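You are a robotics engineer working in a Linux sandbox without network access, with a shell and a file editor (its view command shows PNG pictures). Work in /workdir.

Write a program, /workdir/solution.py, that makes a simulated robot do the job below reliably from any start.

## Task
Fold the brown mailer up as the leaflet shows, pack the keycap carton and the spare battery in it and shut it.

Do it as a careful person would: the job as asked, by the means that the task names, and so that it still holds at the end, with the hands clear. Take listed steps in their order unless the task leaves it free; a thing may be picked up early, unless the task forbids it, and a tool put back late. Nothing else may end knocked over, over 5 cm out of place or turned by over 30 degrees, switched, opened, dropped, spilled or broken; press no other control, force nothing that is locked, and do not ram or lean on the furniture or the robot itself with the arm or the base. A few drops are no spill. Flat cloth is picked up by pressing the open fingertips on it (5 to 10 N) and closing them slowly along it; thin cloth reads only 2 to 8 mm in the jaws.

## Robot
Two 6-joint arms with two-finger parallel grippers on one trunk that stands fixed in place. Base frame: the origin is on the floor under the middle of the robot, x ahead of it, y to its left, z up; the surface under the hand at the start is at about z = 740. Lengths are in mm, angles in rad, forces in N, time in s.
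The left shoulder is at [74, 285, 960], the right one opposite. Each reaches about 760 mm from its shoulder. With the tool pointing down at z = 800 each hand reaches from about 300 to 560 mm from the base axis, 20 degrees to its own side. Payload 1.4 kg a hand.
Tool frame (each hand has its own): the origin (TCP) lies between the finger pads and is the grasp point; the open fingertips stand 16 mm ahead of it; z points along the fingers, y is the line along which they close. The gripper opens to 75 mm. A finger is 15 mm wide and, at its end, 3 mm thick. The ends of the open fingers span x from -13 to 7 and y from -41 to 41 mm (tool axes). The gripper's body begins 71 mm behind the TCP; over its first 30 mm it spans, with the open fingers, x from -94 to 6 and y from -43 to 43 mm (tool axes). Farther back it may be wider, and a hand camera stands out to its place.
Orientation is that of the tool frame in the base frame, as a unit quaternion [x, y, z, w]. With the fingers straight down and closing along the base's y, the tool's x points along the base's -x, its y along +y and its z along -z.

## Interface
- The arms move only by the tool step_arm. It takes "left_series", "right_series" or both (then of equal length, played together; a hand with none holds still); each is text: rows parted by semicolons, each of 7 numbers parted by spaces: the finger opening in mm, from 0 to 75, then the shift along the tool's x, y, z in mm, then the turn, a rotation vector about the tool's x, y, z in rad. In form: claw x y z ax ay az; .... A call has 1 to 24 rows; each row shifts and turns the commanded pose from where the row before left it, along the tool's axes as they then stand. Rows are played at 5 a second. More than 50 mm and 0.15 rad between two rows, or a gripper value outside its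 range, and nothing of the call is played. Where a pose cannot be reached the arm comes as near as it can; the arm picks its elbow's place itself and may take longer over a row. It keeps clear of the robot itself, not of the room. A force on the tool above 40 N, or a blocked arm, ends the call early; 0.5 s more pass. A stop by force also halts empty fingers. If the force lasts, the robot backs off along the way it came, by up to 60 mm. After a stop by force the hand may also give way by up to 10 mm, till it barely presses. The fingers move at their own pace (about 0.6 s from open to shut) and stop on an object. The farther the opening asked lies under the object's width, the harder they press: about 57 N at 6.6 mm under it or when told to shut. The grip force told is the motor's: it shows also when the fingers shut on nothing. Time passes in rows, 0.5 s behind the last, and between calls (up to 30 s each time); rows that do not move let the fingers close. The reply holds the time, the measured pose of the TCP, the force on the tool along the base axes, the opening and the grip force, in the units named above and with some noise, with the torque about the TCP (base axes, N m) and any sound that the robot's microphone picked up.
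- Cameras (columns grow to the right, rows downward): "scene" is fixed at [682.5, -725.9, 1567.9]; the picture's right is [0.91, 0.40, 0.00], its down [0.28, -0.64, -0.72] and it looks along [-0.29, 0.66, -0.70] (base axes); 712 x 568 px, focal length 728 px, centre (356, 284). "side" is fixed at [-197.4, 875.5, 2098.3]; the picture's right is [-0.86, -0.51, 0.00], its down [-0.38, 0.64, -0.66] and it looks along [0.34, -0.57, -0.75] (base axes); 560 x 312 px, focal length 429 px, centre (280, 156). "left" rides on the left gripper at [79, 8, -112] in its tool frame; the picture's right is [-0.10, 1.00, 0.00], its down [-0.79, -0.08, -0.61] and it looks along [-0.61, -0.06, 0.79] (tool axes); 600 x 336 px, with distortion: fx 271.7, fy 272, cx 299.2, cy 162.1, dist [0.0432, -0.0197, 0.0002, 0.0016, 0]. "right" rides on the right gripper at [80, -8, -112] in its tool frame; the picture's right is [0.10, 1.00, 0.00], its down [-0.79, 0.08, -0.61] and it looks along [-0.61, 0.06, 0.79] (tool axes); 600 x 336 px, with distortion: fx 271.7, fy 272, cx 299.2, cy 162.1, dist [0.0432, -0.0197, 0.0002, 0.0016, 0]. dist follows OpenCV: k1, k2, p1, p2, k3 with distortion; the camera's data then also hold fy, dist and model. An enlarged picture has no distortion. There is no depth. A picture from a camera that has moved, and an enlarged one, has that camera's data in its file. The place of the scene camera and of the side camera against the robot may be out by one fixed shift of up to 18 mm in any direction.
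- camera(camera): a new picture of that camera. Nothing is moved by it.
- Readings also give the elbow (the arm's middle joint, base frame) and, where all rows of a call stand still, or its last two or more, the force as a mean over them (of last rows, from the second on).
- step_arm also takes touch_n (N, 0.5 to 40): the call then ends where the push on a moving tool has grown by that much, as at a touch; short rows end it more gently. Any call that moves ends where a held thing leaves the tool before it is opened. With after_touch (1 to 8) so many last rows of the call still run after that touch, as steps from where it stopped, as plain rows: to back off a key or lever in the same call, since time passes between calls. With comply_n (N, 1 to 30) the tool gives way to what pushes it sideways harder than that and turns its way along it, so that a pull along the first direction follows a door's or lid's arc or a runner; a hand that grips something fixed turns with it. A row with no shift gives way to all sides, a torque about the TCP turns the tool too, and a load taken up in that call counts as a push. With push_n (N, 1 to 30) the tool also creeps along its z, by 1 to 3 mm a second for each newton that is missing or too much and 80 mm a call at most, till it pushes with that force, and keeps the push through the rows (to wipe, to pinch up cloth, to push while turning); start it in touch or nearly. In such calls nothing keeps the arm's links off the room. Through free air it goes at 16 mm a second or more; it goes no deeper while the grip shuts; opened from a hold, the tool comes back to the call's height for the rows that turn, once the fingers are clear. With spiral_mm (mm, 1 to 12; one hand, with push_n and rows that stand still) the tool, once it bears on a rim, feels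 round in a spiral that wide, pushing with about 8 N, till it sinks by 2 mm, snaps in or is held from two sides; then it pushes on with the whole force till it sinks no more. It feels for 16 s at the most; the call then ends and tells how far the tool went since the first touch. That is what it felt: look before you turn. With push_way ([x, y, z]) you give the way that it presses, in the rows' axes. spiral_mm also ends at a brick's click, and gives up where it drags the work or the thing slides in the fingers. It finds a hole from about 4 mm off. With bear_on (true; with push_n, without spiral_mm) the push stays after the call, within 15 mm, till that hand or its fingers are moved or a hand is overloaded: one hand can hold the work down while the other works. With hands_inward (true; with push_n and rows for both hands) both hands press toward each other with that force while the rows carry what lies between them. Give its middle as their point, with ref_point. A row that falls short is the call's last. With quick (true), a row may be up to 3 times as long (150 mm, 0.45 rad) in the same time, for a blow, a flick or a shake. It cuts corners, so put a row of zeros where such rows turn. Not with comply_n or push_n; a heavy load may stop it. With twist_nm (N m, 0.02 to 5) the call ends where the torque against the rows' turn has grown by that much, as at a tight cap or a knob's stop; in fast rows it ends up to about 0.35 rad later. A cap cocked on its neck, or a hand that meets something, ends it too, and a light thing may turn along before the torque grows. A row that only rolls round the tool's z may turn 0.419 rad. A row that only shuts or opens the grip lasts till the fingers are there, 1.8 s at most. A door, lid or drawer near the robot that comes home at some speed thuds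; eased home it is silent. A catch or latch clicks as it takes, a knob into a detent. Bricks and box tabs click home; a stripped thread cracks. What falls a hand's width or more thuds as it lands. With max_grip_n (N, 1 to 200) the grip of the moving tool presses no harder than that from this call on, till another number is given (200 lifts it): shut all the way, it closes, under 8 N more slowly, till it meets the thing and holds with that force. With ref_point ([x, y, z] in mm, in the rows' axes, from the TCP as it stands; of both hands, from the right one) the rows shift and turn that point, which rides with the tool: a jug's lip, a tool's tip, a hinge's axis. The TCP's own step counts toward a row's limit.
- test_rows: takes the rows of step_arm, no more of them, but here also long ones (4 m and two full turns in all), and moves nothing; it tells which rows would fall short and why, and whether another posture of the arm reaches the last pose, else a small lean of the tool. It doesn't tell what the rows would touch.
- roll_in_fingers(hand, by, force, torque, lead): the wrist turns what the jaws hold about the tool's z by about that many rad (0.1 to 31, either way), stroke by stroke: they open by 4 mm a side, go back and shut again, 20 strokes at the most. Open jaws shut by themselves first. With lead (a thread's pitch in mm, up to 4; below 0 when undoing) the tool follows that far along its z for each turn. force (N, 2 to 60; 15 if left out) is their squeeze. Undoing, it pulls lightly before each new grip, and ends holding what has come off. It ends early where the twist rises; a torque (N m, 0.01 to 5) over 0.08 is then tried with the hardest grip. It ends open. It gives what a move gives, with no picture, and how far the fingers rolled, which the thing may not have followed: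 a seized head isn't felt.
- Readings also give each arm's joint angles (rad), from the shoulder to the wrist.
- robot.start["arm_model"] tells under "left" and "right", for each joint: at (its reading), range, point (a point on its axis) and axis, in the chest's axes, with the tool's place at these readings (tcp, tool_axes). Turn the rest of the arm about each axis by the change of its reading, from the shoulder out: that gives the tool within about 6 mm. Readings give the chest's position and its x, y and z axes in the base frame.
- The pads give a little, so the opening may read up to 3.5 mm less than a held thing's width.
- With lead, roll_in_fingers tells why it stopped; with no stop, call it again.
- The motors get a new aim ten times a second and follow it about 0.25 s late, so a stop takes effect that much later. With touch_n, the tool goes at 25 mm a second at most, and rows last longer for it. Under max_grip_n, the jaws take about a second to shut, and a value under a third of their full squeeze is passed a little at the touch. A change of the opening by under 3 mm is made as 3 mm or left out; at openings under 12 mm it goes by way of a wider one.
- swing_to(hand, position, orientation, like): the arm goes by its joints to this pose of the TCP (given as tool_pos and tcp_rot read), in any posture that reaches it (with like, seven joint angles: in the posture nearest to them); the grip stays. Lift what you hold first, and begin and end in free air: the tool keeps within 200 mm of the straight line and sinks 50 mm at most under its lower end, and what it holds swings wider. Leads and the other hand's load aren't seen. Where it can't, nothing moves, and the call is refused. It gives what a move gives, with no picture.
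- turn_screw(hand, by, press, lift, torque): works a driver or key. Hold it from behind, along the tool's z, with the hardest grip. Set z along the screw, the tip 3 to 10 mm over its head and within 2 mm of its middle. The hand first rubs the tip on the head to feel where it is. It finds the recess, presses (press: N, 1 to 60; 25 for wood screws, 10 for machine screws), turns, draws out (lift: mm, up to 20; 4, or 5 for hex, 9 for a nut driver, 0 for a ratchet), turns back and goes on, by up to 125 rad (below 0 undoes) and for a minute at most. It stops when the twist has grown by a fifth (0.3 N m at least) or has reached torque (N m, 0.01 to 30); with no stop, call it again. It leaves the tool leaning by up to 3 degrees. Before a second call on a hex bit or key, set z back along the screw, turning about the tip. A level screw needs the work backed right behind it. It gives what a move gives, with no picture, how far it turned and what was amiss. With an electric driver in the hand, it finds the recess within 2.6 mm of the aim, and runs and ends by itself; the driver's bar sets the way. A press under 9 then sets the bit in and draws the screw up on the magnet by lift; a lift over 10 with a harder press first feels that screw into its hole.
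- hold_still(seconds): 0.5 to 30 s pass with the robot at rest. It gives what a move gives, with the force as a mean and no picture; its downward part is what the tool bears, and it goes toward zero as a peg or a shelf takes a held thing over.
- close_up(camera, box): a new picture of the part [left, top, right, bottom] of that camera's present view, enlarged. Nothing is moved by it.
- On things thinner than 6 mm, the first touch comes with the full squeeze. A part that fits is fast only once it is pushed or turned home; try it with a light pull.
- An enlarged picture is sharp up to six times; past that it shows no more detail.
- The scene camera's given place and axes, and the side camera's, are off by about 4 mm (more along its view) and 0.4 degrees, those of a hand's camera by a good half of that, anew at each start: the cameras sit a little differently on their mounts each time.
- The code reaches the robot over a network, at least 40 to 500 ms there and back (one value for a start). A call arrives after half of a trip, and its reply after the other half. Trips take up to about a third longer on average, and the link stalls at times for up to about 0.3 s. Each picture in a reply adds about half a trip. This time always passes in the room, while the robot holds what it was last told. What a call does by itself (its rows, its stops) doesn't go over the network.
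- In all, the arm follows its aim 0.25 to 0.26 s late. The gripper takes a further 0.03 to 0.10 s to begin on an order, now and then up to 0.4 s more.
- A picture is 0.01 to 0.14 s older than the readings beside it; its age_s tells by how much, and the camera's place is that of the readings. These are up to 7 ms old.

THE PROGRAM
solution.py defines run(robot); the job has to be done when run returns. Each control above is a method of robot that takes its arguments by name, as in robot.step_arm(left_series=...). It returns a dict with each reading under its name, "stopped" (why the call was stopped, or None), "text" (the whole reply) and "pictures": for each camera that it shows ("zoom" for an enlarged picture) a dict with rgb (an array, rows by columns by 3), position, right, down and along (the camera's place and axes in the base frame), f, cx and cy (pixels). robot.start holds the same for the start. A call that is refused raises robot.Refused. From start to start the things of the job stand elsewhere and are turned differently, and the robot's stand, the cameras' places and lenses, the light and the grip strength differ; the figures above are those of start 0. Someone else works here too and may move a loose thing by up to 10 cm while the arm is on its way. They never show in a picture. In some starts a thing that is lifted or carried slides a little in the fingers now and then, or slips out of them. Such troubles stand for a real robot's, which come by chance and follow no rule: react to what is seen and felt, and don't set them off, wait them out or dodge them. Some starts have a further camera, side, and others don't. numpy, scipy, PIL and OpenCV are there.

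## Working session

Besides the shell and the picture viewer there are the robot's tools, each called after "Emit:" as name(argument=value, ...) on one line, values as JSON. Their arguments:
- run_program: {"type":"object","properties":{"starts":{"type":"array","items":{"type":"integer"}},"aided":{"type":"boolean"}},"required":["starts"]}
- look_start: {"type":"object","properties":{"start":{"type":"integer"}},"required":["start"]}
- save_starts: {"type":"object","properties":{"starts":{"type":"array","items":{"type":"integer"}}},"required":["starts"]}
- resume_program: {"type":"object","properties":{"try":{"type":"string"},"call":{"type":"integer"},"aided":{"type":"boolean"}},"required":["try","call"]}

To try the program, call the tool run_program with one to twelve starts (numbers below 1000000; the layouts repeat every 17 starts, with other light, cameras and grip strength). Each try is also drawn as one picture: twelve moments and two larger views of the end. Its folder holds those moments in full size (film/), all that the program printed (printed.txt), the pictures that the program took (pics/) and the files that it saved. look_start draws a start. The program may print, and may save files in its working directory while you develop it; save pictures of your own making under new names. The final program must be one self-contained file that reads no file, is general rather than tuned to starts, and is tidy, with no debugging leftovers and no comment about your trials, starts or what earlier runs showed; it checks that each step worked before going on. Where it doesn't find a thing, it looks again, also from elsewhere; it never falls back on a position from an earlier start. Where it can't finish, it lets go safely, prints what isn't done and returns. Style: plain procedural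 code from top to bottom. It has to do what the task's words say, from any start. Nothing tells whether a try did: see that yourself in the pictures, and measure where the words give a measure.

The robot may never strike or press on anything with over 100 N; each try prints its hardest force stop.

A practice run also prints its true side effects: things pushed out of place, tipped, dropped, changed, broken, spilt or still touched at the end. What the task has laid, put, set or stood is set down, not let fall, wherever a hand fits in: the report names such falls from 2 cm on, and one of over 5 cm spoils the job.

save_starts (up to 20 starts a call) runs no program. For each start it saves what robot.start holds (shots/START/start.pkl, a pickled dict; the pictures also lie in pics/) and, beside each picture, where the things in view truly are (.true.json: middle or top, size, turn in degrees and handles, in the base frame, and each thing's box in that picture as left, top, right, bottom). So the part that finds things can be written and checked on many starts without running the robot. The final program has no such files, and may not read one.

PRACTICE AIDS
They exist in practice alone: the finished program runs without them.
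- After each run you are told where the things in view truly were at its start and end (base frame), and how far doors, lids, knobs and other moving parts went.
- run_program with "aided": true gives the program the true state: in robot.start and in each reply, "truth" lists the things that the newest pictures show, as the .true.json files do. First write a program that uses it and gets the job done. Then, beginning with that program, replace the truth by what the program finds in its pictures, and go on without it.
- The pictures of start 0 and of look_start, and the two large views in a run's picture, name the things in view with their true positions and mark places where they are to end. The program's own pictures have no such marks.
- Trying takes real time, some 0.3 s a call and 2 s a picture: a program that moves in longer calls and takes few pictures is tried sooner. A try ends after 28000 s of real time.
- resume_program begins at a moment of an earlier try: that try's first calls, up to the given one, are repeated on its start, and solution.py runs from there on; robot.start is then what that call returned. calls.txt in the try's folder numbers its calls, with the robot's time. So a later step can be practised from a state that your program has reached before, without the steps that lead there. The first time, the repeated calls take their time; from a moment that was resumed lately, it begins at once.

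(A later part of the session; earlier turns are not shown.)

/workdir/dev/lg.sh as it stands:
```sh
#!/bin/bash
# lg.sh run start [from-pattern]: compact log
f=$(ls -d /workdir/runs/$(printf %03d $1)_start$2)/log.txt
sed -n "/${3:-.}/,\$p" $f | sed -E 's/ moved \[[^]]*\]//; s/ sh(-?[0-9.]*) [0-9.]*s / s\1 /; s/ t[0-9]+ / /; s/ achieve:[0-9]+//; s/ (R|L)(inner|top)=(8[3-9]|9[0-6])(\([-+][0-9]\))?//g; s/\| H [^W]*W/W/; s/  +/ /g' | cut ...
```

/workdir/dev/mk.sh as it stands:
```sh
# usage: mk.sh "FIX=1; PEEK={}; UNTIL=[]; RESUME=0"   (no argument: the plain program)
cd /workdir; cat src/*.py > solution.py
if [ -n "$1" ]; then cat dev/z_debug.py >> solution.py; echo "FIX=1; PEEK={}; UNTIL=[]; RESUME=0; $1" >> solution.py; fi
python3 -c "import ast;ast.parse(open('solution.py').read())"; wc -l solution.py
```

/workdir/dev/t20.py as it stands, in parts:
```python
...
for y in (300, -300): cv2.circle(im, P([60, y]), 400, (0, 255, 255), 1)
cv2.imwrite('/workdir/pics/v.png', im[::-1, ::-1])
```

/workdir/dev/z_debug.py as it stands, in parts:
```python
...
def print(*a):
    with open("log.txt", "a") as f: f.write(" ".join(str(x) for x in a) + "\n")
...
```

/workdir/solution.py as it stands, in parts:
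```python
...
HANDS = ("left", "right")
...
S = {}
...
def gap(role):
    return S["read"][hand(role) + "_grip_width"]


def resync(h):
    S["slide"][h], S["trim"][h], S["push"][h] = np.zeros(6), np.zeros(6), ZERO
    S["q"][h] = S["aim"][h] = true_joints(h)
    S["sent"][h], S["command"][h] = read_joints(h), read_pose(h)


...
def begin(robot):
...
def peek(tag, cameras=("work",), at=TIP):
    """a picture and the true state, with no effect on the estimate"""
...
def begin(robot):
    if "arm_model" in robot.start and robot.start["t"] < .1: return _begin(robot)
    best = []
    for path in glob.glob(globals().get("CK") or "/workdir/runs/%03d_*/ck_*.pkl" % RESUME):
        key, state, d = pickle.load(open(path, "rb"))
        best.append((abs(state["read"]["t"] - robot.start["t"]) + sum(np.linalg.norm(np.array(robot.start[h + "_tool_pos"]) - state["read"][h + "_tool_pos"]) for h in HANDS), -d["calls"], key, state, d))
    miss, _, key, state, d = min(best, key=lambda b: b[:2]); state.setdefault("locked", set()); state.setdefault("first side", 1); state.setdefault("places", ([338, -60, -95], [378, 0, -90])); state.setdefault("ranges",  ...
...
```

```bash
cd /workdir && W=190 dev/lg.sh 101 40 | sed -n '2p;/fold the front/,$p' | head -60
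```

```text
 box [ 439.8 -72.7 -102.9] off [-2.2 8.3 1.1] joints [-0.6 0.2 0. 1.3 0.9 -1.9] [ 1.6 -0.4 -0.2 -2.7 1.4 -1.2] items [375. 226.7 119. ] [ 521. -304. 30.]
== achieve fold the front wall R #80 t142
 look7 #90 raise_front:1107 s0.25 box [340 -60 -95] err [-3.5 -1.1 -1.6] front=51 W 62 -87 46 (-0.6 5.1 0.9) g62 lag 7 1 -3
 look8 #99 s0.56 box [344 -61 -93] err [-0.4 -1.9 0.5] Rfe=-12 front=87 Lfe=-12 
== achieve fold the back wall R #99 t191
 look9 #106 raise_back:1161 s0.74 box [345 -60 -94] err [ 1.6 -1.2 0.4] front=75(+11) back=4 W 110 215 43 (-0.3 0.0 -0.3) g62 lag 2 1 0
 #111 the left forearm leant on something, up to 5 N
 #112 the left forearm leant on something, up to 5 N
 lag [-2. 3. -3.] [ 2. -0. -2.]
 look10 #116 s0.50 box [346 -60 -93] err [ 0.4 -1.7 -0.1] Rbe=-21 Lbe=-21 lid=-25 
== slide_mailer 6 #116 t249
 lag [-3. -0. -2.] [-0. -1. -5.]
 look11 #127 slide_mailer:1010 s0.48 box [372 -12 -91] err [-0.4 -2. 0. ] lid=-25 
 lag [ 2. 1. -4.] [-4. -3. 1.]
 look12 #136 slide_mailer:1010 s0.49 box [377 0 -90] err [-0.8 -1.6 -0.2] lid=-25(-2) 
== achieve fold the ears R #136 t285
 look13 #152 s0.49 box [378 -1 -90] err [ 0.1 -2. -0.3] Rfe=98 Rbe=94(+2) 
== achieve fold the ears L #152 t330
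 look14 #168 s0.51 box [377 -1 -90] err [-0.6 -2. -0.2] Lfe=95 Lbe=92 
== achieve lock the side wall R #168 t377
 peek15 #176 lift_side_flap:1232 box [-2 1] +0 front=87 back=86 W 226 -4 43 (-0.1 -0.2 0.8) g62 lag 0 4 -2
 peek16 #183 lift_side_flap:1234 box [-2 1] +0 Rinner=12 Rtop=29 Router=36 W 158 -9 101 (-1.0 -0.4 1.4) g62 lag -3 -1 -3
 look17 #184 lift_side_flap:1237 s0.34 box [377 -1 -91] err [-0.7 -2.7 -0.7] Rtop=29(-13) Router=36(+6) W 158 -9 101 (-1.0 -0.4 1.4) g62 lag -3 -1 -3
 peek18 #186 lift_side_flap:1240 box [-2 1] +0 Rinner=6 Rtop=22 Router=77 W 97 -7 123 (-0.7 -0.4 1.0) g62 lag -2 1 -1
 peek19 #188 lift_side_flap:1241 box [-2 1] +0 Rinner=1 Rtop=13 Router=36 W 185 -6 113 (0.6 -1.4 2.2) g62 lag 1 2 -2
 peek20 #191 roll_side_wall:1269 box [-2 1] +0 W 187 5 39 (-0.2 -0.2 -0.2) g0 lag 1 1 -1
 peek21 #194 roll_side_wall:1270 box [-2 1] +0 Rinner=3 Rtop=17 Router=87 W 85 6 109 (-0.1 -0.7 0.9) g0 lag -7 2 1
 peek22 #197 roll_side_wall:1271 box [-2 1] +0 Rinner=16 W 41 -1 57 (1.3 -0.9 0.1) g61 lag 2 -5 -7
 peek23 #200 roll_side_wall:1273 box [-2 1] +0 Rinner=53 Rtop=98 Router=90 Rfe=94 W 60 3 25 (-3.2 0.7 -3.4) g32 lag 2 -1 0
 peek24 #203 lock_side_wall:1283 box [-2 3] +1 Rinner=66 Rfe=90 Rbe=90 W 79 -31 64 (-1.2 3.5 -0.2) g28 lag 2 -9 -5
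 peek25 #206 lock_side_wall:1285 box [-3 3] +1 Rinner=112 Rtop=68 W 85 -31 64 (0.2 -1.3 3.3) g9 lag 0 0 -3
 #207 heard: click, click
 peek26 #209 lock_side_wall:1286 box [-3 3] +1 Rinner=100 Rtop=81 back=88 W 83 -27 66 (1.1 -0.4 -10.5) g9 lag -2 5 2
 peek27 #212 lock_side_wall:1288 box [-3 3] +1 W 79 -28 65 (1.4 0.4 -12.3) g22 lag -6 4 1
 peek28 #215 lock_side_wall:1291 box [-2 3] +1 W 86 2 87 (0.2 -0.9 2.4) g32 lag 1 2 -3
 look29 #220 s0.53 box [380 -1 -89] err [-0.6 -2.2 -0.2] Router=90 lid=-24 
== achieve lock the side wall L #220 t462
 peek30 #224 lift_side_flap:1232 box [3 1] +0 W 226 -9 45 (0.1 -0.2 0.6) g62 lag 1 -1 -0
 peek31 #231 lift_side_flap:1234 box [3 1] +0 Linner=11 Ltop=28 Louter=37 W 158 -10 104 (-1.5 0.1 0.2) g62 lag -3 -2 -0
 look32 #232 lift_side_flap:1237 s0.52 box [381 -1 -88] err [-0.1 -2.9 0.7] Linner=11(+3) Ltop=28(-12) Louter=37(+5) W 158 -10 104 (-1.5 0.1 0.2) g62 lag -3 -2 -0
 peek33 #234 lift_side_flap:1240 box [3 1] +0 Linner=8 Ltop=23 Louter=76 W 96 -9 122 (-0.3 -1.3 2.3) g62 lag -3 -1 -1
 peek34 #236 lift_side_flap:1241 box [3 1] +0 Linner=1 Ltop=12 W 186 -10 113 (0.2 -0.3 0.5) g62 lag 2 -2 -2
 peek35 #239 roll_side_wall:1269 box [3 1] +0 Louter=36 W 187 -1 37 (0.5 -0.5 1.0) g0 lag 1 -5 -3
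 peek36 #242 roll_side_wall:1270 box [3 1] +0 Linner=3 Ltop=16 Louter=87 W 84 3 110 (0.3 -0.9 1.8) g0 lag -7 -1 2
 peek37 #245 roll_side_wall:1271 box [3 1] +0 Linner=14 Louter=85 W 42 -2 58 (1.2 -1.0 -0.1) g61 lag 3 -6 -7
 peek38 #248 roll_side_wall:1273 box [3 1] +0 Linner=53 Ltop=99 Louter=90 W 60 3 25 (-3.6 0.7 -3.5) g30 lag 3 -1 0
 peek39 #251 lock_side_wall:1283 box [2 4] -2 Linner=76 Lfe=90 Lbe=90 W 77 -28 67 (-1.7 3.6 -1.5) g29 lag 0 -6 -2
 peek40 #254 lock_side_wall:1285 box [2 4] -2 Linner=107 Ltop=73 W 86 -28 66 (0.7 -1.5 2.2) g9 lag 1 0 -1
 #255 heard: click, click
 peek41 #257 lock_side_wall:1286 box [2 4] -2 front=89 Linner=100 Ltop=80 W 78 -24 66 (1.1 0.8 -12.4) g9 lag -7 4 2
 peek42 #260 lock_side_wall:1288 box [2 4] -2 back=89 W 76 -25 64 (2.0 -0.2 -10.2) g22 lag -9 3 0
 peek43 #263 lock_side_wall:1291 box [2 4] -2 W 87 -1 87 (0.1 -0.7 1.5) g32 lag 2 -1 -3
 look44 #268 s0.60 box [383 -1 -91] err [-2. -1.9 0.1] Louter=90 
Stopped: stopping before handle battery pack. Not done: packing, shutting the lid.
 peek45 #273 end box [2 5] -2 W 115 -23 139 (0.2 -0.4 2.1) g8 lag 0 -2 -4
done calls 273 real 583
```

```bash
cd /workdir && cat > dev/cl.py <<'E'
import sys
t = ""; L = [l.split() for l in open("runs/%s/calls.txt" % sys.argv[1])]
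for l in L:
    if not l or not l[0].isdigit(): continue
    k = l[3]
    t += {"step_arm": ".", "camera": "c", "hold_still": "w", "swing_to": "A"}.get(k, "Z%s " % l[0])
print(t)
E
python3 dev/cl.py 100_start40; python3 dev/cl.py 100_start43; cat > dev/pv.py <<'E'
import sys, glob, cv2, numpy as np
ims = []
for n in sys.argv[2:]:
    for f in sorted(glob.glob("runs/%s/pics/%03d_*.png" % (sys.argv[1], int(n)))):
        im = cv2.imread(f); im = cv2.resize(im, (int(im.shape[1] * 300 / im.shape[0]), 300)); im = np.pad(im[:, :500], ((0, 0), (0, max(0, 500 - im.shape[1])), (0, 0)))
        cv2.putText(im, f.split("/")[-1], (5, 20), 0, .6, (0, 255, 255), 2); ims.append(im)
ims += [ims[0] * 0] * (-len(ims) % 3)
cv2.imwrite("pics/v.png", np.vstack([np.hstack(ims[i:i + 3]) for i in range(0, len(ims), 3)]))
E
```

```text
.ccc.cc.cc.ccc.cc.cc.cc.cc...c.............c..ccZ49 ccZ52 .......ccZ62 ......ccZ71 .....ccZ79 .........c..w...ccZ98 ......c...ccZ111 ......c...w...ccZ128 ........ccZ139 .......ccZ149 ....w...w....ccZ165 ....w...w....ccZ181 .............c..............ccZ212 .....AAccZ222 .....AAccZ232 .....AAccZ242 ..
.ccc.cc.cc.ccc.cc.cc.cc.cc.ccZ30 ......ccZ39 .....ccZ47 .....ccZ55 .........c......AAccZ76 ......w...ccZ89 ......w...ccZ102 ......w...ccZ115 ......c...w...ccZ132 ........ccZ143 ....w...w....ccZ159 ....w......AAccZ175 ......AAccZ186 ....w....ccZ198 .............c..............ccZ229 ............ccZ244 .............AAccZ262 ............ccZ277 ..
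```

```bash
cd /workdir && python3 dev/pv.py 100_start40 179 180 181 195 210 211
```

```text
(no output)
```

View /workdir/pics/v.png

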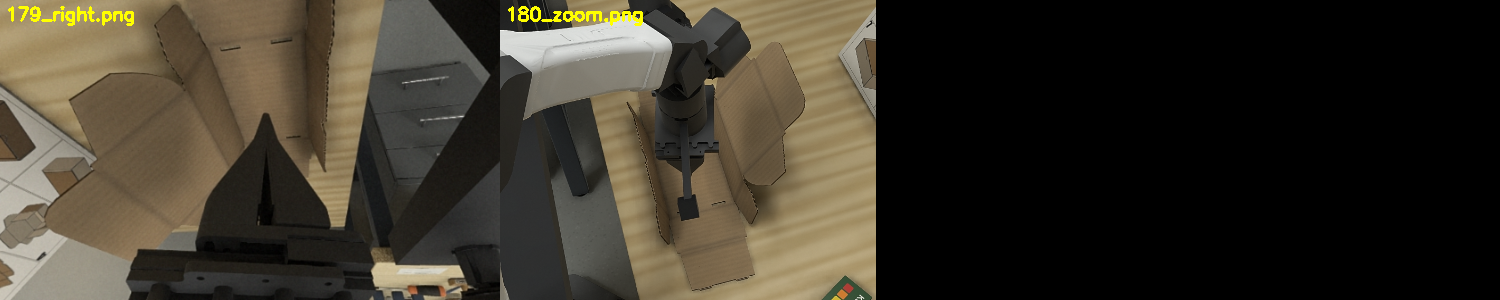

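```bash
cd /workdir && ls runs/100_start40/pics/*.png | xargs -n1 basename | sed 's/.png//' | tail -24 | tr '\n' ' '; echo; ls runs/100_start43/pics/*.png | xargs -n1 basename | sed 's/.png//;s/_//' | tail -62 | tr '\n' ' '
```

```text
168_right 169_zoom 178_left 179_right 180_zoom 196_left 197_right 198_zoom 214_left 215_right 216_zoom 232_right 248_left 249_right 250_zoom 259_left 260_right 261_zoom 270_left 271_right 272_zoom 280_left 281_right 282_zoom 
022right 024left 025right 028left 029right 032left 033right 034zoom 044left 045right 046zoom 054left 055right 056zoom 064left 065right 066zoom 080right 091left 092right 093zoom 108left 109right 110zoom 123left 124right 125zoom 138left 139right 140zoom 149right 159left 160right 161zoom 171left 172right 173zoom 189left 190right 191zoom 207left 208right 209zoom 219left 220right 221zoom 233left 234right 235zoom 250right 267left 268right 269zoom 283left 284right 285zoom 302left 303right 304zoom 318left 319right 320zoom 
```

```bash
cd /workdir && python3 dev/pv.py 100_start40 214 216 232 248 249 250 && cp pics/v.png pics/v1.png && python3 dev/pv.py 100_start43 80 93 110 125 140 161 235 250 269
```

```text
(no output)
```

View /workdir/pics/v1.png

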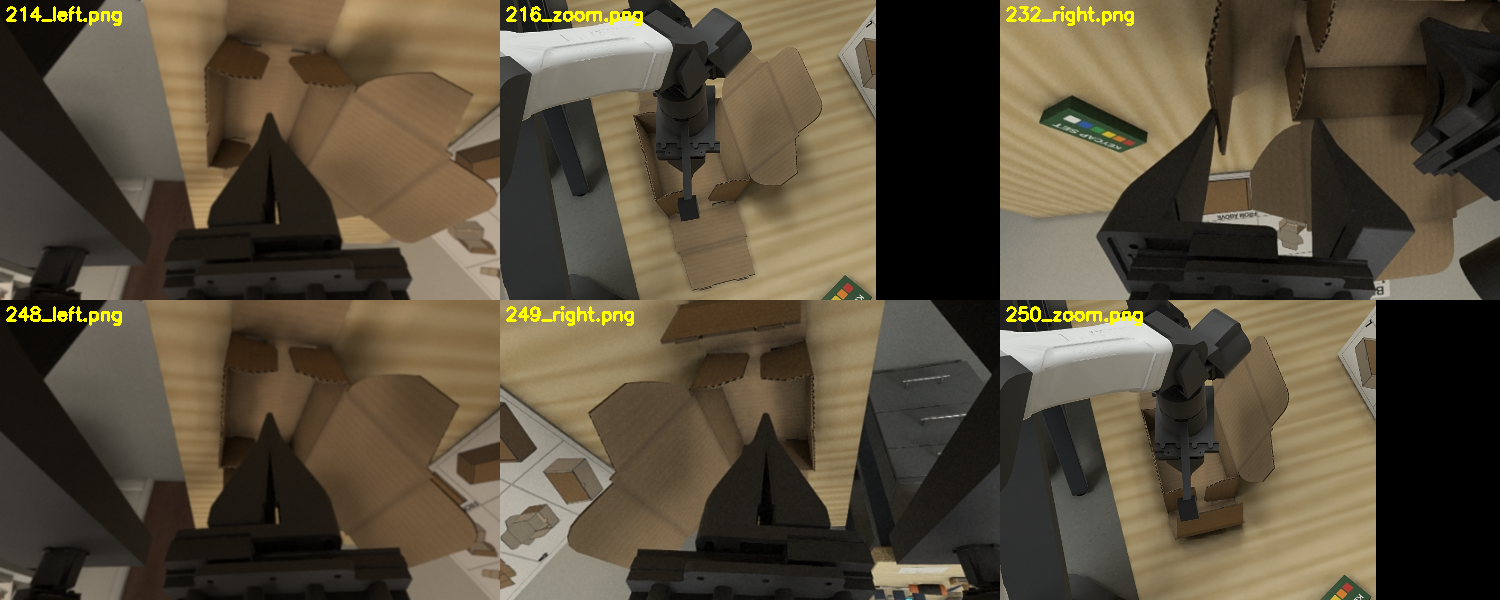

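View /workdir/pics/v.png

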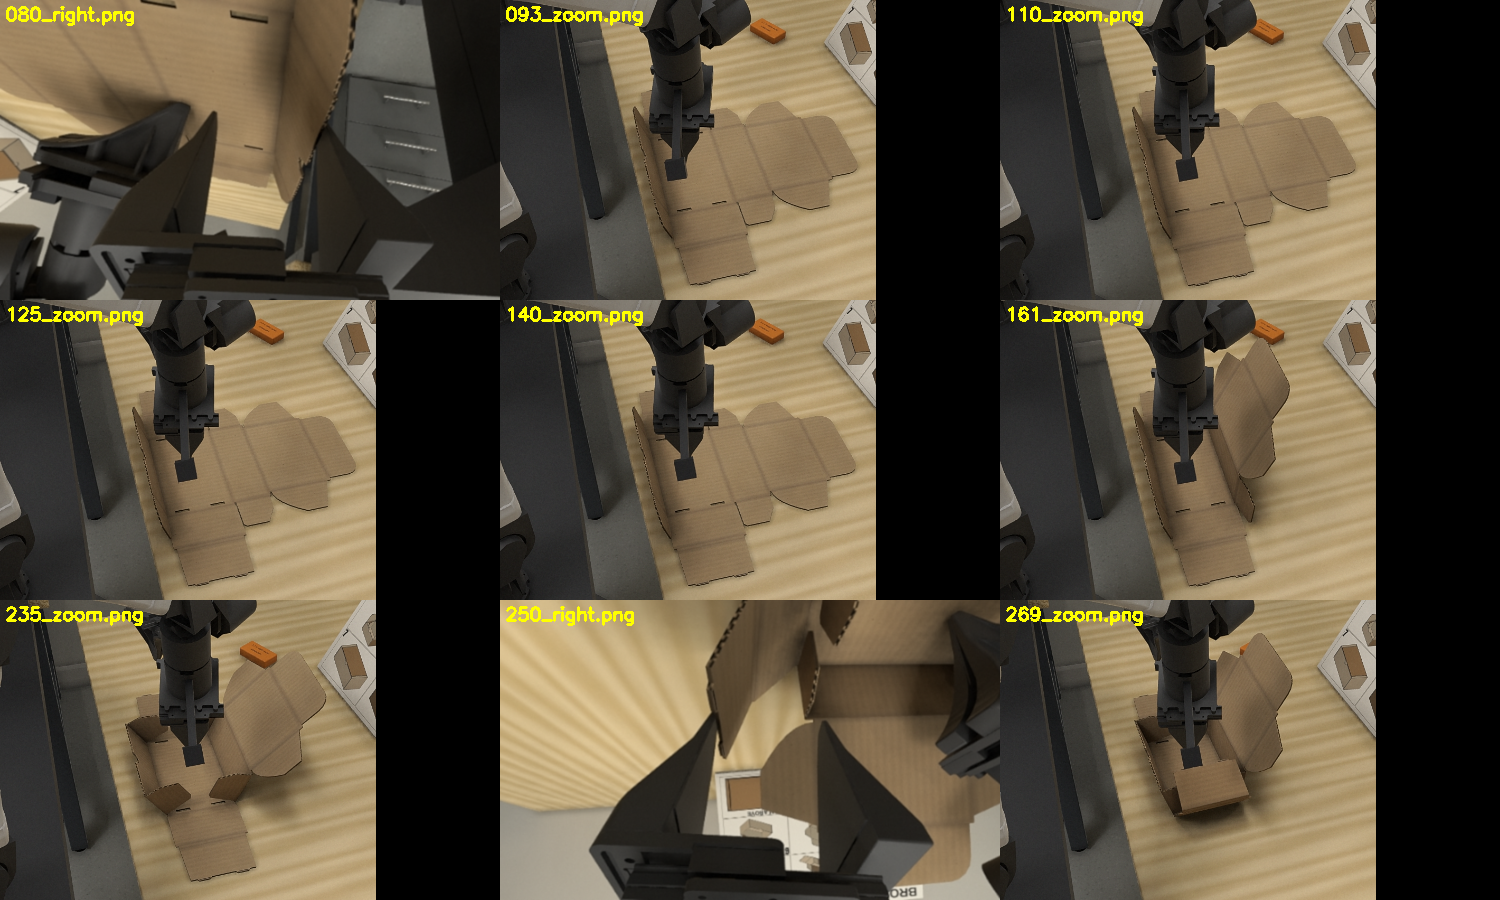

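```bash
cd /workdir && W=190 dev/lg.sh 101 43 | sed -n '2p;/fold the front/,/fold the back/p'; ls runs/101_start43/ck* | tr '\n' ' '; sed -n '56,72p' runs/100_start43/calls.txt | tr '\n' ';'; bash dev/mk.sh 'FIX=0; CK="/workdir/runs/101_start43/ck_55.pkl"' && cat >> solution.py <<'E'
def run(robot):
    begin(robot); S["read"].update(robot.start); print(robot.start.get("text", "")[:300].replace("\n", " | "))
    for h in HANDS: S["grip"][h] = gap(h); resync(h)
    peek("now", ("left", "right", "scene")); print(robot.start["left_contact_force"], robot.start["right_contact_force"])
E
```

```text
 box [358.9 -56.3 -68.5] off [ 3.9 -3.3 -0.5] joints [-0.4 -0. 0.1 -2.2 -2.7 -0.4] [ 0.5 -0.3 -0.1 -2.3 1.7 -0.5] items [591.3 273.3 118. ] [ 450.7 -464. 133. ]
== achieve fold the front wall R #59 t93
 look4 #69 raise_front:1107 s0.38 box [339 -61 -93] err [-2. 0.4 -0.6] front=55 W 66 -86 48 (-3.0 6.9 -5.5) g62 lag 11 2 -1
 look5 #78 s0.52 box [342 -61 -92] err [0.1 0.5 0.4] Rfe=-10 front=86 Lfe=-10 
== achieve fold the back wall R #78 t141
runs/101_start43/ck_0.pkl runs/101_start43/ck_108.pkl runs/101_start43/ck_128.pkl runs/101_start43/ck_144.pkl runs/101_start43/ck_160.pkl runs/101_start43/ck_212.pkl runs/101_start43/ck_27.pkl runs/101_start43/ck_30.pkl runs/101_start43/ck_59.pkl runs/101_start43/ck_78.pkl 56 90.9 s step_arm;57 92.5 s step_arm;58 95.6 s step_arm;59 96.5 s step_arm;60 98.2 s step_arm;61 100.4 s step_arm;62 102.7 s step_arm;63 104.4 s step_arm;64 108.2 s step_arm;65 108.4 s camera;66 110.6 s step_arm;67 113.1 s step_arm;68 118.7 s step_arm;69 124.2 s step_arm;70 126.7 s step_arm;71 127.7 s step_arm;72 128.7 s swing_to;1949 solution.py
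```

```bash
cd /workdir && ls src dev && wc -l src/* && cat src/f_fold.py
```

```text
dev:
BOX
a1.py
a10.py
a11.py
a12.py
a13.py
a14.py
a15.py
a16.py
a17.py
a18.py
a19.py
a2.py
a20.py
a3.py
a4.py
a5.py
a6.py
a7.py
a8.py
a9.py
all.txt
an.py
b.sh
bench.py
box.py
cal0.pkl
ck_back.pkl
ck_back1.pkl
ck_back2.pkl
ck_back3.pkl
ck_front.pkl
cl.py
clear.py
dry.py
dry2.py
e1.py
e10.py
e11.py
e12.py
e13.py
e14.py
e15.py
e16.py
e17.py
e18.py
e19.py
e2.py
e20.py
e21.py
e22.py
e23.py
e24.py
e25.py
e26.py
e27.py
e28.py
e3.py
e4.py
e5.py
e6.py
e7.py
e8.py
e9.py
final_v1.py
lg.sh
lib0.py
lib1.py
lib2.py
lib3.py
lib4.py
mk.sh
off.py
off2.py
off3.py
p.sh
plan.py
pv.py
show.py
src_ctx9
st0.py
steps.py
steps_old.py
steps_truth.py
sub.py
t1.py
t10.py
t11.py
t12.py
t13.py
t14.py
t15.py
t16.py
t17.py
t18.py
t19.py
t2.py
t20.py
t21.py
t22.py
t23.py
t24.py
t25.py
t26.py
t27.py
t28.py
t29.py
t3.py
t30.py
t31.py
t4.py
t9.py
v.py
var
variants.py
vis0.py
vis1.py
z_debug.py

src:
a_base.py
b_model.py
c_see.py
d_look.py
e_table.py
f_fold.py
g_pack.py
h_shut.py
i_run.py
  383 src/a_base.py
   74 src/b_model.py
  247 src/c_see.py
  194 src/d_look.py
  117 src/e_table.py
  297 src/f_fold.py
  221 src/g_pack.py
  155 src/h_shut.py
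  129 src/i_run.py
 1817 total
# ---------------------------------------------------------------- folding

LID_BACK = (-45, 21)


def rest():
    """Both hands go to where they are clear of the mailer and their cameras see it."""
    move(options=dict(max_grip_n=200),
         work=[way([115, -20, 145], ori(-15, 14, -5), 0)], hold=[way([-115, -20, 145], ori(195, -14, -5), 0)])
    anchor()
    S["trail"] = []


def come_away():
    """The hands go straight up and over to their rest."""
    lift_off()
    go_round(hand("work"), way([150, -20, 160], ori(-15, 14, -5), 0))
    go_round(hand("hold"), way([-150, -20, 160], ori(195, -14, -5), 0))
    rest()


def recover():
    """After a trouble the hands come to rest, if they can by the way that they came."""
    try:
        back_out()
        rest()
    except Trouble:
        come_away()


def hold_down(p, R, above=90):
    """The holding hand's way down onto the point p, on which it then presses."""
    S["hold"] = way(p, R)
    return [way(p + above * UP, R, 0), way(p + 10 * UP, R), way(p, R, mm=5), brace(ZERO)]


def brace(push, rows=4):
    return dict(S["hold"], push=work_axes() @ push - 16 * UP, rows=rows)


def let_go(above=90):
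    return [dict(S["hold"], p=S["hold"]["p"] + z * UP) for z in (0, 12, above)]


def panel(name, **angles):
    """The turn and shift of a wall or the lid in the mailer's frame."""
    return folded({**{crease: angle(crease) for crease in ("front", "back", "lid")}, **angles})[name]


def swung(out, angle):
    """Directions along and across a flap that points out when flat and is raised by angle."""
    c, s = cos_sin(angle)
    return out * c + UP * s, UP * c - out * s


def edge_way(flap, angle, press, lift, rock=24, yaw=4, deep=0, beyond=0, z=0, down=0, grip=62, back=7, **pace):
    """The outer finger's pad against a flap's far edge, pressing toward the crease and lifting."""
    out, along = flap["out"], flap["along"]
    R = turn(cross(out, along), yaw) @ tilt(tilt(frame(-UP, along), along, rock), out, back)
    radial, across = swung(out, angle)
    return way(flap["crease"] + z * UP + radial * (flap["reach"] + beyond), R, grip, fingertip(R, out, grip / 2) + [6.5, 0, -deep],
               across * lift - radial * press - UP * down, on_pad=True, **pace)


def catch_edge(flap, press, attempt):
    """Feels for the table, presses the pad against the flat card's edge and rocks it, so that the edge rides up onto the pad."""
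    touch = edge_way(flap, 0, 0, 0, 0, -9, beyond=8, z=-9 - attempt, mm=4)
    move(work=[edge_way(flap, 0, 0, 0, 0, -9, beyond=10, z=10)])
    floats = np.clip(where("work", touch["at"])[2] - 10, -2, 5)
    move(work=[touch])
    z = max(where("work", touch["at"])[2], -4) - floats - 0.5 - 1.5 * attempt
    move(hold=[brace(flap["out"] * press / 2, 6)],
         work=[edge_way(flap, 0, 0, 0, 0, -9, beyond=6, z=z, down=2, rows=1), edge_way(flap, 0, 3, 0, 0, -9, z=z, down=2, rows=3),
               edge_way(flap, 0, press, 0, 0, -9, z=z, down=2, rows=3)])
    move(work=[edge_way(flap, 0, press, 0, 24, -9, z=z, down=3, rows=8)])
    move(work=[edge_way(flap, 0, press, 0, z=z, down=2, rows=5)])


def raise_front(attempt):
    flap = dict(crease=np.array([55, -54, 0]), out=-EY, along=EX, reach=60)
    leant = tilt(ori(-107), [-1, 0.3, 0], 35)
    holding = hold_down(np.array([-14, 38, 2]), leant, 50)
    suspect({"front": (0, 111), "left front ear": (-24, 6), "right front ear": (-24, 6)})
    move(hold=[way([-120, 30, 100], leant)])
    if angle("front") < 15:
        swing(work=edge_way(flap, 0, 0, 0, 0, -9, beyond=10, z=35))
        move(hold=holding)
        catch_edge(flap, 8, attempt)
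        move(work=[edge_way(flap, 6, 8, 1.8, deep=5, rows=3), edge_way(flap, 16, 8, 4.4, deep=5, rows=3),
                   edge_way(flap, 30, 7, 4.6, deep=5, rows=4), edge_way(flap, 55, 4, 4.6, 26, 0, 8, rows=5)])
        expect({"front": 50})
        glance({"front": (0, 75)})
        if angle("front") < 30:
            raise Trouble("the front wall's edge slipped off the finger")
    else:
        behind = min(angle("front") - 10, 55)
        swing(work=edge_way(flap, behind, 0, 0, 26, 0, 8, 8, z=50))
        move(hold=holding)
        move(work=[edge_way(flap, behind, 0, 0, 26, 0, 8, 8, mm=10), edge_way(flap, 55, 2, 4.6, 26, 0, 10, mm=5)])
    R = ori(0, 30, -5)

    def over(angle, r, push=0, grip=34, mm=8):
        radial, across = swung(-EY, angle)
        return way([63, -54, 0] + r * radial, R, grip, fingertip(R, -EY, grip / 2) + 6 * EX, push * across, mm=mm, on_pad=True)

    move(hold=[brace(-3 * EY)], work=[edge_way(flap, 70, 1, 4.5, 28, 0, 14, grip=55, mm=5), over(90, 46, 5, 40)])
    move(work=[over(120, 50, 5), over(144, 52, 10)])
    wait(12)
    move(hold=[brace(ZERO)], work=[over(130, 52, 2), over(100, 52), over(80, 52), over(80, 100, mm=20)])
    move(hold=let_go(), work=[way([150, -20, 120], R)])
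    expect({"front": 86, "left front ear": -11, "right front ear": -11})


def lid_height():
    Q, t = panel("lid")
    return (Q @ [80, 212, 1.5] + t)[2]


def raise_back(_):
    out, along = heading(70.4), heading(-19.6)
    point, leant, upright = np.array([-8, -16, 2]), ori(180, -20, -26), ori(180, -20, -5)
    holding = [way(point + [0, 3, 10], upright), way(point + [0, 0, 8], leant)] + hold_down(point, leant)[2:]
    R = tilt(tilt(frame(-UP, along), along, 10), out, 5)
    pad = fingertip(R, out, 31) + 6 * EX

    def edge(off, z, press=0, down=0, **pace):
        return way([96, 207, z] + out * off, R, 62, pad, -out * press - UP * down, **pace)

    def lift(angle, x, r, press=0, push=0, z=0, mm=8):
        radial, across = swung(EY, angle)
        return way([x, 54, z] + r * radial, R, 62, pad, push * across - press * (radial + 0.35 * EX), mm=mm)

    def under(angle, x, r, press=0, push=0, z=0, R=ori(0, 35, 22), mm=12):
        radial, across = swung(EY, angle)
        return way([x, 54, z] + r * radial, R, 0, fingertip(R, -EY, 2.5), push * across - press * radial, mm=mm)

    suspect({"front": (54, 99), "back": (0, 111), "lid": LID_BACK, "left back ear": (-24, 6), "right back ear": (-24, 6)})
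    swing(hold=way(point + [-25, 5, 80], upright, 0), work=way([170, 120, 110], R, 0))
    move(hold=holding)
    if lid_height() < 12:
        move(work=[edge(8, 35), edge(8, 6), edge(8, -1, mm=4), edge(-1, -1, mm=4)])
        move(hold=[brace(2 * out)], work=[edge(-2, -1, 3, 7, rows=4), edge(-2, -1, 5, 2, rows=3), edge(-2, -1, 5, rows=2)])
        move(work=[lift(angle, 95, 150, 4.8, 1.7, -1, 4) for angle in (10, 22, 35)])
        move(hold=[brace(ZERO)], work=[lift(22, 95, 153, 1, 0.5, -2), lift(15, 98, 160), lift(15, 108, 165)])
        expect({"back": 8})
        glance({"back": (0, 24)})
        if lid_height() < 8:
            raise Trouble("the lid's edge slipped off the finger")
    low, start = tilt(frame(-UP, along), along, 35), np.clip(angle("back") - 12, 8, 55)
    stages = [(25, 83, 156, 4, 1.5, -16, low, 6), (45, 83, 154, 3, 1.5, -16, low, 8), (60, 83, 152, 2, 1.5, -16, low),
              (75, 83, 135, 1, 1.5, 0, ori(0, 35, 0)), (90, 83, 130, 1, 1.5), (105, 80, 115, 1, 1.7), (115, 70, 85, 1, 2.3),
              (122, 62, 55, 1, 3.5), (142, 62, 55, 0, 10)]
    move(work=[under(start + 12, 110 + 1.4 * (start - 8), 180, R=low, mm=20), under(start, 105, 170, z=-16, R=low, mm=15),
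               under(start, 85, 160, z=-16, R=low, mm=8), under(start, 83, 158, 4, z=-16, R=low, mm=8)])
    move(work=[under(*stage) for stage in stages if stage[0] > start])
    wait(12)
    move(work=[under(125, 62, 55, 0, 2, mm=8), under(95, 62, 55, mm=8), under(60, 62, 55, mm=15), under(60, 170, 60, mm=40),
               way([190, 50, 70], ori(0, 35, 0)), way([180, -10, 110], ori(0, 25, -8))])
    move(hold=[S["hold"], way(point + [0, 3, 8], leant),
               way([-30, -5, 10], ori(180, -25, -10)), way([-60, -5, 90], ori(180, -25, -10))])
    expect({"front": angle("front") - 10, "back": 82, "lid": -20, "left back ear": -11, "right back ear": -11})


# For each ear: its angle, how far out and up it is pushed, the hand's lean toward X and Y, and the push.
EAR_STROKES = {
    "back": [(-14, 95, 22, 28, 18), (-38, 46, 18, 28, 22), (-10, 38, 18, 28, 25, 1), (35, 37, 18, 34, 10, 2),
             (80, 37, 18, 35, -10, 2.3), (120, 37, 18, 30, -20, 2.3), (150, 37, 18, 30, -28, 2.3)],
    "front": [(-22, 95, 30, 30, -5), (-42, 48, 20, 30, -10), (-10, 38, 18, 30, -18, 1), (35, 37, 18, 34, -12, 2),
              (80, 37, 18, 35, 0, 2.3), (120, 37, 18, 35, 10, 2.3), (145, 37, 18, 35, 14, 2.3)]}
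EAR_FOLDED = 80


def fold_ears(attempt):
    def behind(wall, angle, r, up, lean_x, lean_y, push=0):
        (Q, t), (radial, across) = panel(wall), swung(EX, angle)
        point = [85, (54 + up) * (1 if wall == "back" else -1), 1.5] + r * radial
        return way(Q @ point + t, ori(-160, lean_x, lean_y), 0, push=push * Q @ across)

    suspect({"front": (48, 99), "back": (48, 99), "lid": LID_BACK, "front ear": (-15, 120), "back ear": (-15, 120)})
    move(hold=hold_down(np.array([-46, -3, 2]), ori(180, -20, -8)),
         work=[way([180, -10, 110], ori(-30, 25, -8)), way([200, 0, 70], ori(-100, 25, 0)), way([190, 30, 45], ori(-160, 28, 10))])
    for wall, strokes in EAR_STROKES.items():
        if angle(wall + " ear") < EAR_FOLDED:
            move(work=[behind(wall, *stroke) for stroke in strokes[:2]])
            move(10, work=[behind(wall, *stroke) for stroke in strokes[2:]])
            wait(4 + 6 * attempt)
            move(14, work=[behind(wall, *stroke[:5]) for stroke in strokes[5:3:-1]]
                 + [behind(wall, 60, 60, 25, *strokes[4][3:5]), behind(wall, 35, 100, 40, *strokes[4][3:5])])
            expect({wall + " ear": 86})
    move(hold=let_go(), work=[way([190, -30, 100], ori(-90, 25, 0)), way([170, -10, 110], ori(0, 25, -8))])


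def straighten_walls():
    """Folding the ears has bent both walls outward; this pushes them upright again."""
    def wing(back, x=100, off=5, push=0):
        Q, t = panel("lid", back=back)
        return way(Q @ [x, 205, 1.5] + t + [0, off, -18], ori(0, 35, -8), 0, push=-push * EY)

    def front(angle, r, off, push=0, x=60):
        radial, across = swung(-EY, angle)
        return way([x, -54, 1.5] + r * radial + off * across, ori(0, 35, -8), 0, push=push * across)

    if angle("back") < 82:
        now = angle("back")
        move(work=[way([200, 40, 110], ori(0, 35, -8)), wing(now, 150, 20), wing(now, 100, 20)])
        move(12, work=[wing(now), wing(max(now, 78), push=0.5), wing(92, push=1.5), wing(75), wing(75, 165)])
        expect({"back": 83})
    if angle("front") < 82:
        move(work=[way([190, -20, 90], ori(0, 35, -8)), front(55, 55, -8, x=140), front(55, 50, -8)])
        move(12, work=[front(75, 48, -6, 1), front(90, 48, -6, 3), front(60, 50, -8), front(55, 55, -8, x=140)])
        expect({"front": 85})
    move(work=[way([200, -30, 100], ori(0, 35, -8))])


def lift_side_flap(attempt):
    flap = dict(crease=np.array([88.3, -8, 0]), out=EX, along=-EY, reach=127)
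    move(work=[edge_way(flap, 0, 0, 0, 0, -9, beyond=10, z=45)])
    catch_edge(flap, 6, attempt)
    move(work=[edge_way(flap, 4, 5, 0.8, deep=5, rows=3), edge_way(flap, 14, 4, 1.4, deep=5, rows=4),
               edge_way(flap, 30, 3, 1.5, deep=5, rows=5), edge_way(flap, 55, 1.5, 1.5, 26, 0, 10, rows=6)])
    expect({"outer": 45, "top": 12, "inner": 10})
    glance({"outer": (0, 66)})
    if angle("outer") < 25:
        raise Trouble("the side flap's edge slipped off the finger")
    move(hold=[brace(EX)], work=[edge_way(flap, 85, 0, 1.5, 26, 0, 14, -3, back=12, rows=6)])
    move(15, work=[edge_way(flap, 65, 0, 0, 26, 0, 14, -1, back=12), edge_way(flap, 50, 0, 0, 26, 0, 0, 23, back=12)])
    expect({"outer": 37, "top": 2, "inner": 1})


def side_finger(which, x, z, lean, grip=0, push=ZERO):
    """One fingertip of the hand that reaches over the side wall from the front: the inner (-1) or the outer one (1)."""
    R = ori(-90, lean, -25)
    return way([x, 4, z], R, grip, fingertip(R, which * EX, grip / 2), push, on_pad=True)


def roll_side_wall():
    """The fingers push the side flap upright; then, opening, they roll its end over and down."""
    def outside(angle, r, lean, push=0, grip=0):
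        radial, across = swung(EX, angle)
        return side_finger(1 if grip else -1, *([88.3, 0, 1.5] + r * radial - 3 * across)[::2], lean, grip, push * across)

    def rolled(angle, lean, grip, push_x, push_z):
        radial, across = swung(EX, 90 + angle)
        point = [88.3 - 6.8 * angle / 150, 0, 62.5] + 45 * radial - 2 * across
        return side_finger(-1, *point[::2], lean, grip, np.array([push_x, 0, push_z]))

    now, bent = angle("outer"), angle("top") > 30
    suspect({"outer": (0, 96), "top": (45, 90), "inner": (45, 108)})
    if bent:
        move(work=[side_finger(1, 200, 110, 35, 75), side_finger(1, 180, 35, 35, 75), outside(now - 15, 55, 35, 0, 75)])
        move(10, work=[outside(now, 48, 35, 2, 75), outside(max(now, 70), 46, 35, 3, 75),
                       outside(90, 46, 35, 3.5, 75), outside(90, 44, 20, 3, 68)])
    else:
        move(work=[way([215, 0, 130], ori(-90, 25, -25), 0), outside(now - 22, 135, 28), outside(now - 14, 105, 28)])
        move(12, work=[outside(now, 105, 28, 1), outside(70, 105, 25, 1.6), outside(90, 106, 22, 2)])
        move(10, work=[rolled(20, 18, 12, -3.3, -1.2), rolled(45, 14, 45, -2.5, -2.5),
                       rolled(65, 12, 64, -1.5, -3.2), rolled(90, 12, 62, 0, -3.5)])
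    move(8, work=[rolled(105, 11, 56, -1, -3.4), rolled(120, 10, 50, -1.5, -3),
                  rolled(135, 9, 42, -2, -2.5), rolled(150, 8, 32, -2.5, -2)])


def lock_side_wall():
    """The fingers pinch the rolled wall together and the palm presses it down, so that its tabs click into the floor."""
    def palm(z, grip, push, lean=0, x=85, **pace):
        return way([x, y, z], ori(-90, lean, -45), grip, at, push, **pace)

    at, y = np.array([6, 0, -58]), -22
    move(5, work=[palm(69, 29, [-2, 1.5, -1], x=77), palm(69, 29, [-2, 1.5, -1], x=77, rows=2)])
    y = where("work", at)[1]
    move(work=[palm(67, 0, ZERO, rows=4), palm(67, 0, ZERO, rows=5)])
    move(options=dict(max_grip_n=8),
         work=[palm(65, 0, -6 * UP, -2, rows=4), palm(64, 0, -16 * UP, -2, rows=5), palm(64, 0, -16 * UP, -2, rows=4)])
    move(options=dict(max_grip_n=200), work=[palm(64, 22, -16 * UP, -2, rows=3), palm(64, 22, -16 * UP, -2, rows=2)])
    if S["clicks"] < 2:
        move(work=[palm(64, 22, -21 * UP, -5, rows=3), palm(64, 22, -21 * UP, -5, rows=3)])
    move(hold=[brace(ZERO, 6)], work=[palm(66, 22, ZERO, rows=6), palm(70, 32, ZERO, rows=2), way([85, 0, 90], ori(-90, 0, -25))])


SIDE_WALL = ("front ear", "back ear", "outer", "top", "inner")


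def build_side(attempt):
    suspect({"lid": LID_BACK, "outer": (0, 60)})
    move(hold=hold_down(np.array([-28, 0, 2]), ori(180, -32, -3)), work=[way([180, -10, 130], ori(0, 25, -8))])
    if angle("outer") < 20 and angle("top") < 30:
        straighten_walls()
        lift_side_flap(attempt)
    roll_side_wall()
    try:
        lock_side_wall()
    finally:
        if S["clicks"] >= 2:
            S["locked"] |= {named(name) for name in SIDE_WALL}
            expect(dict.fromkeys(SIDE_WALL + ("front", "back"), 90))
    move(hold=let_go(), work=[way([140, -10, 120], ori(-45, 20, -15), 0)])
```

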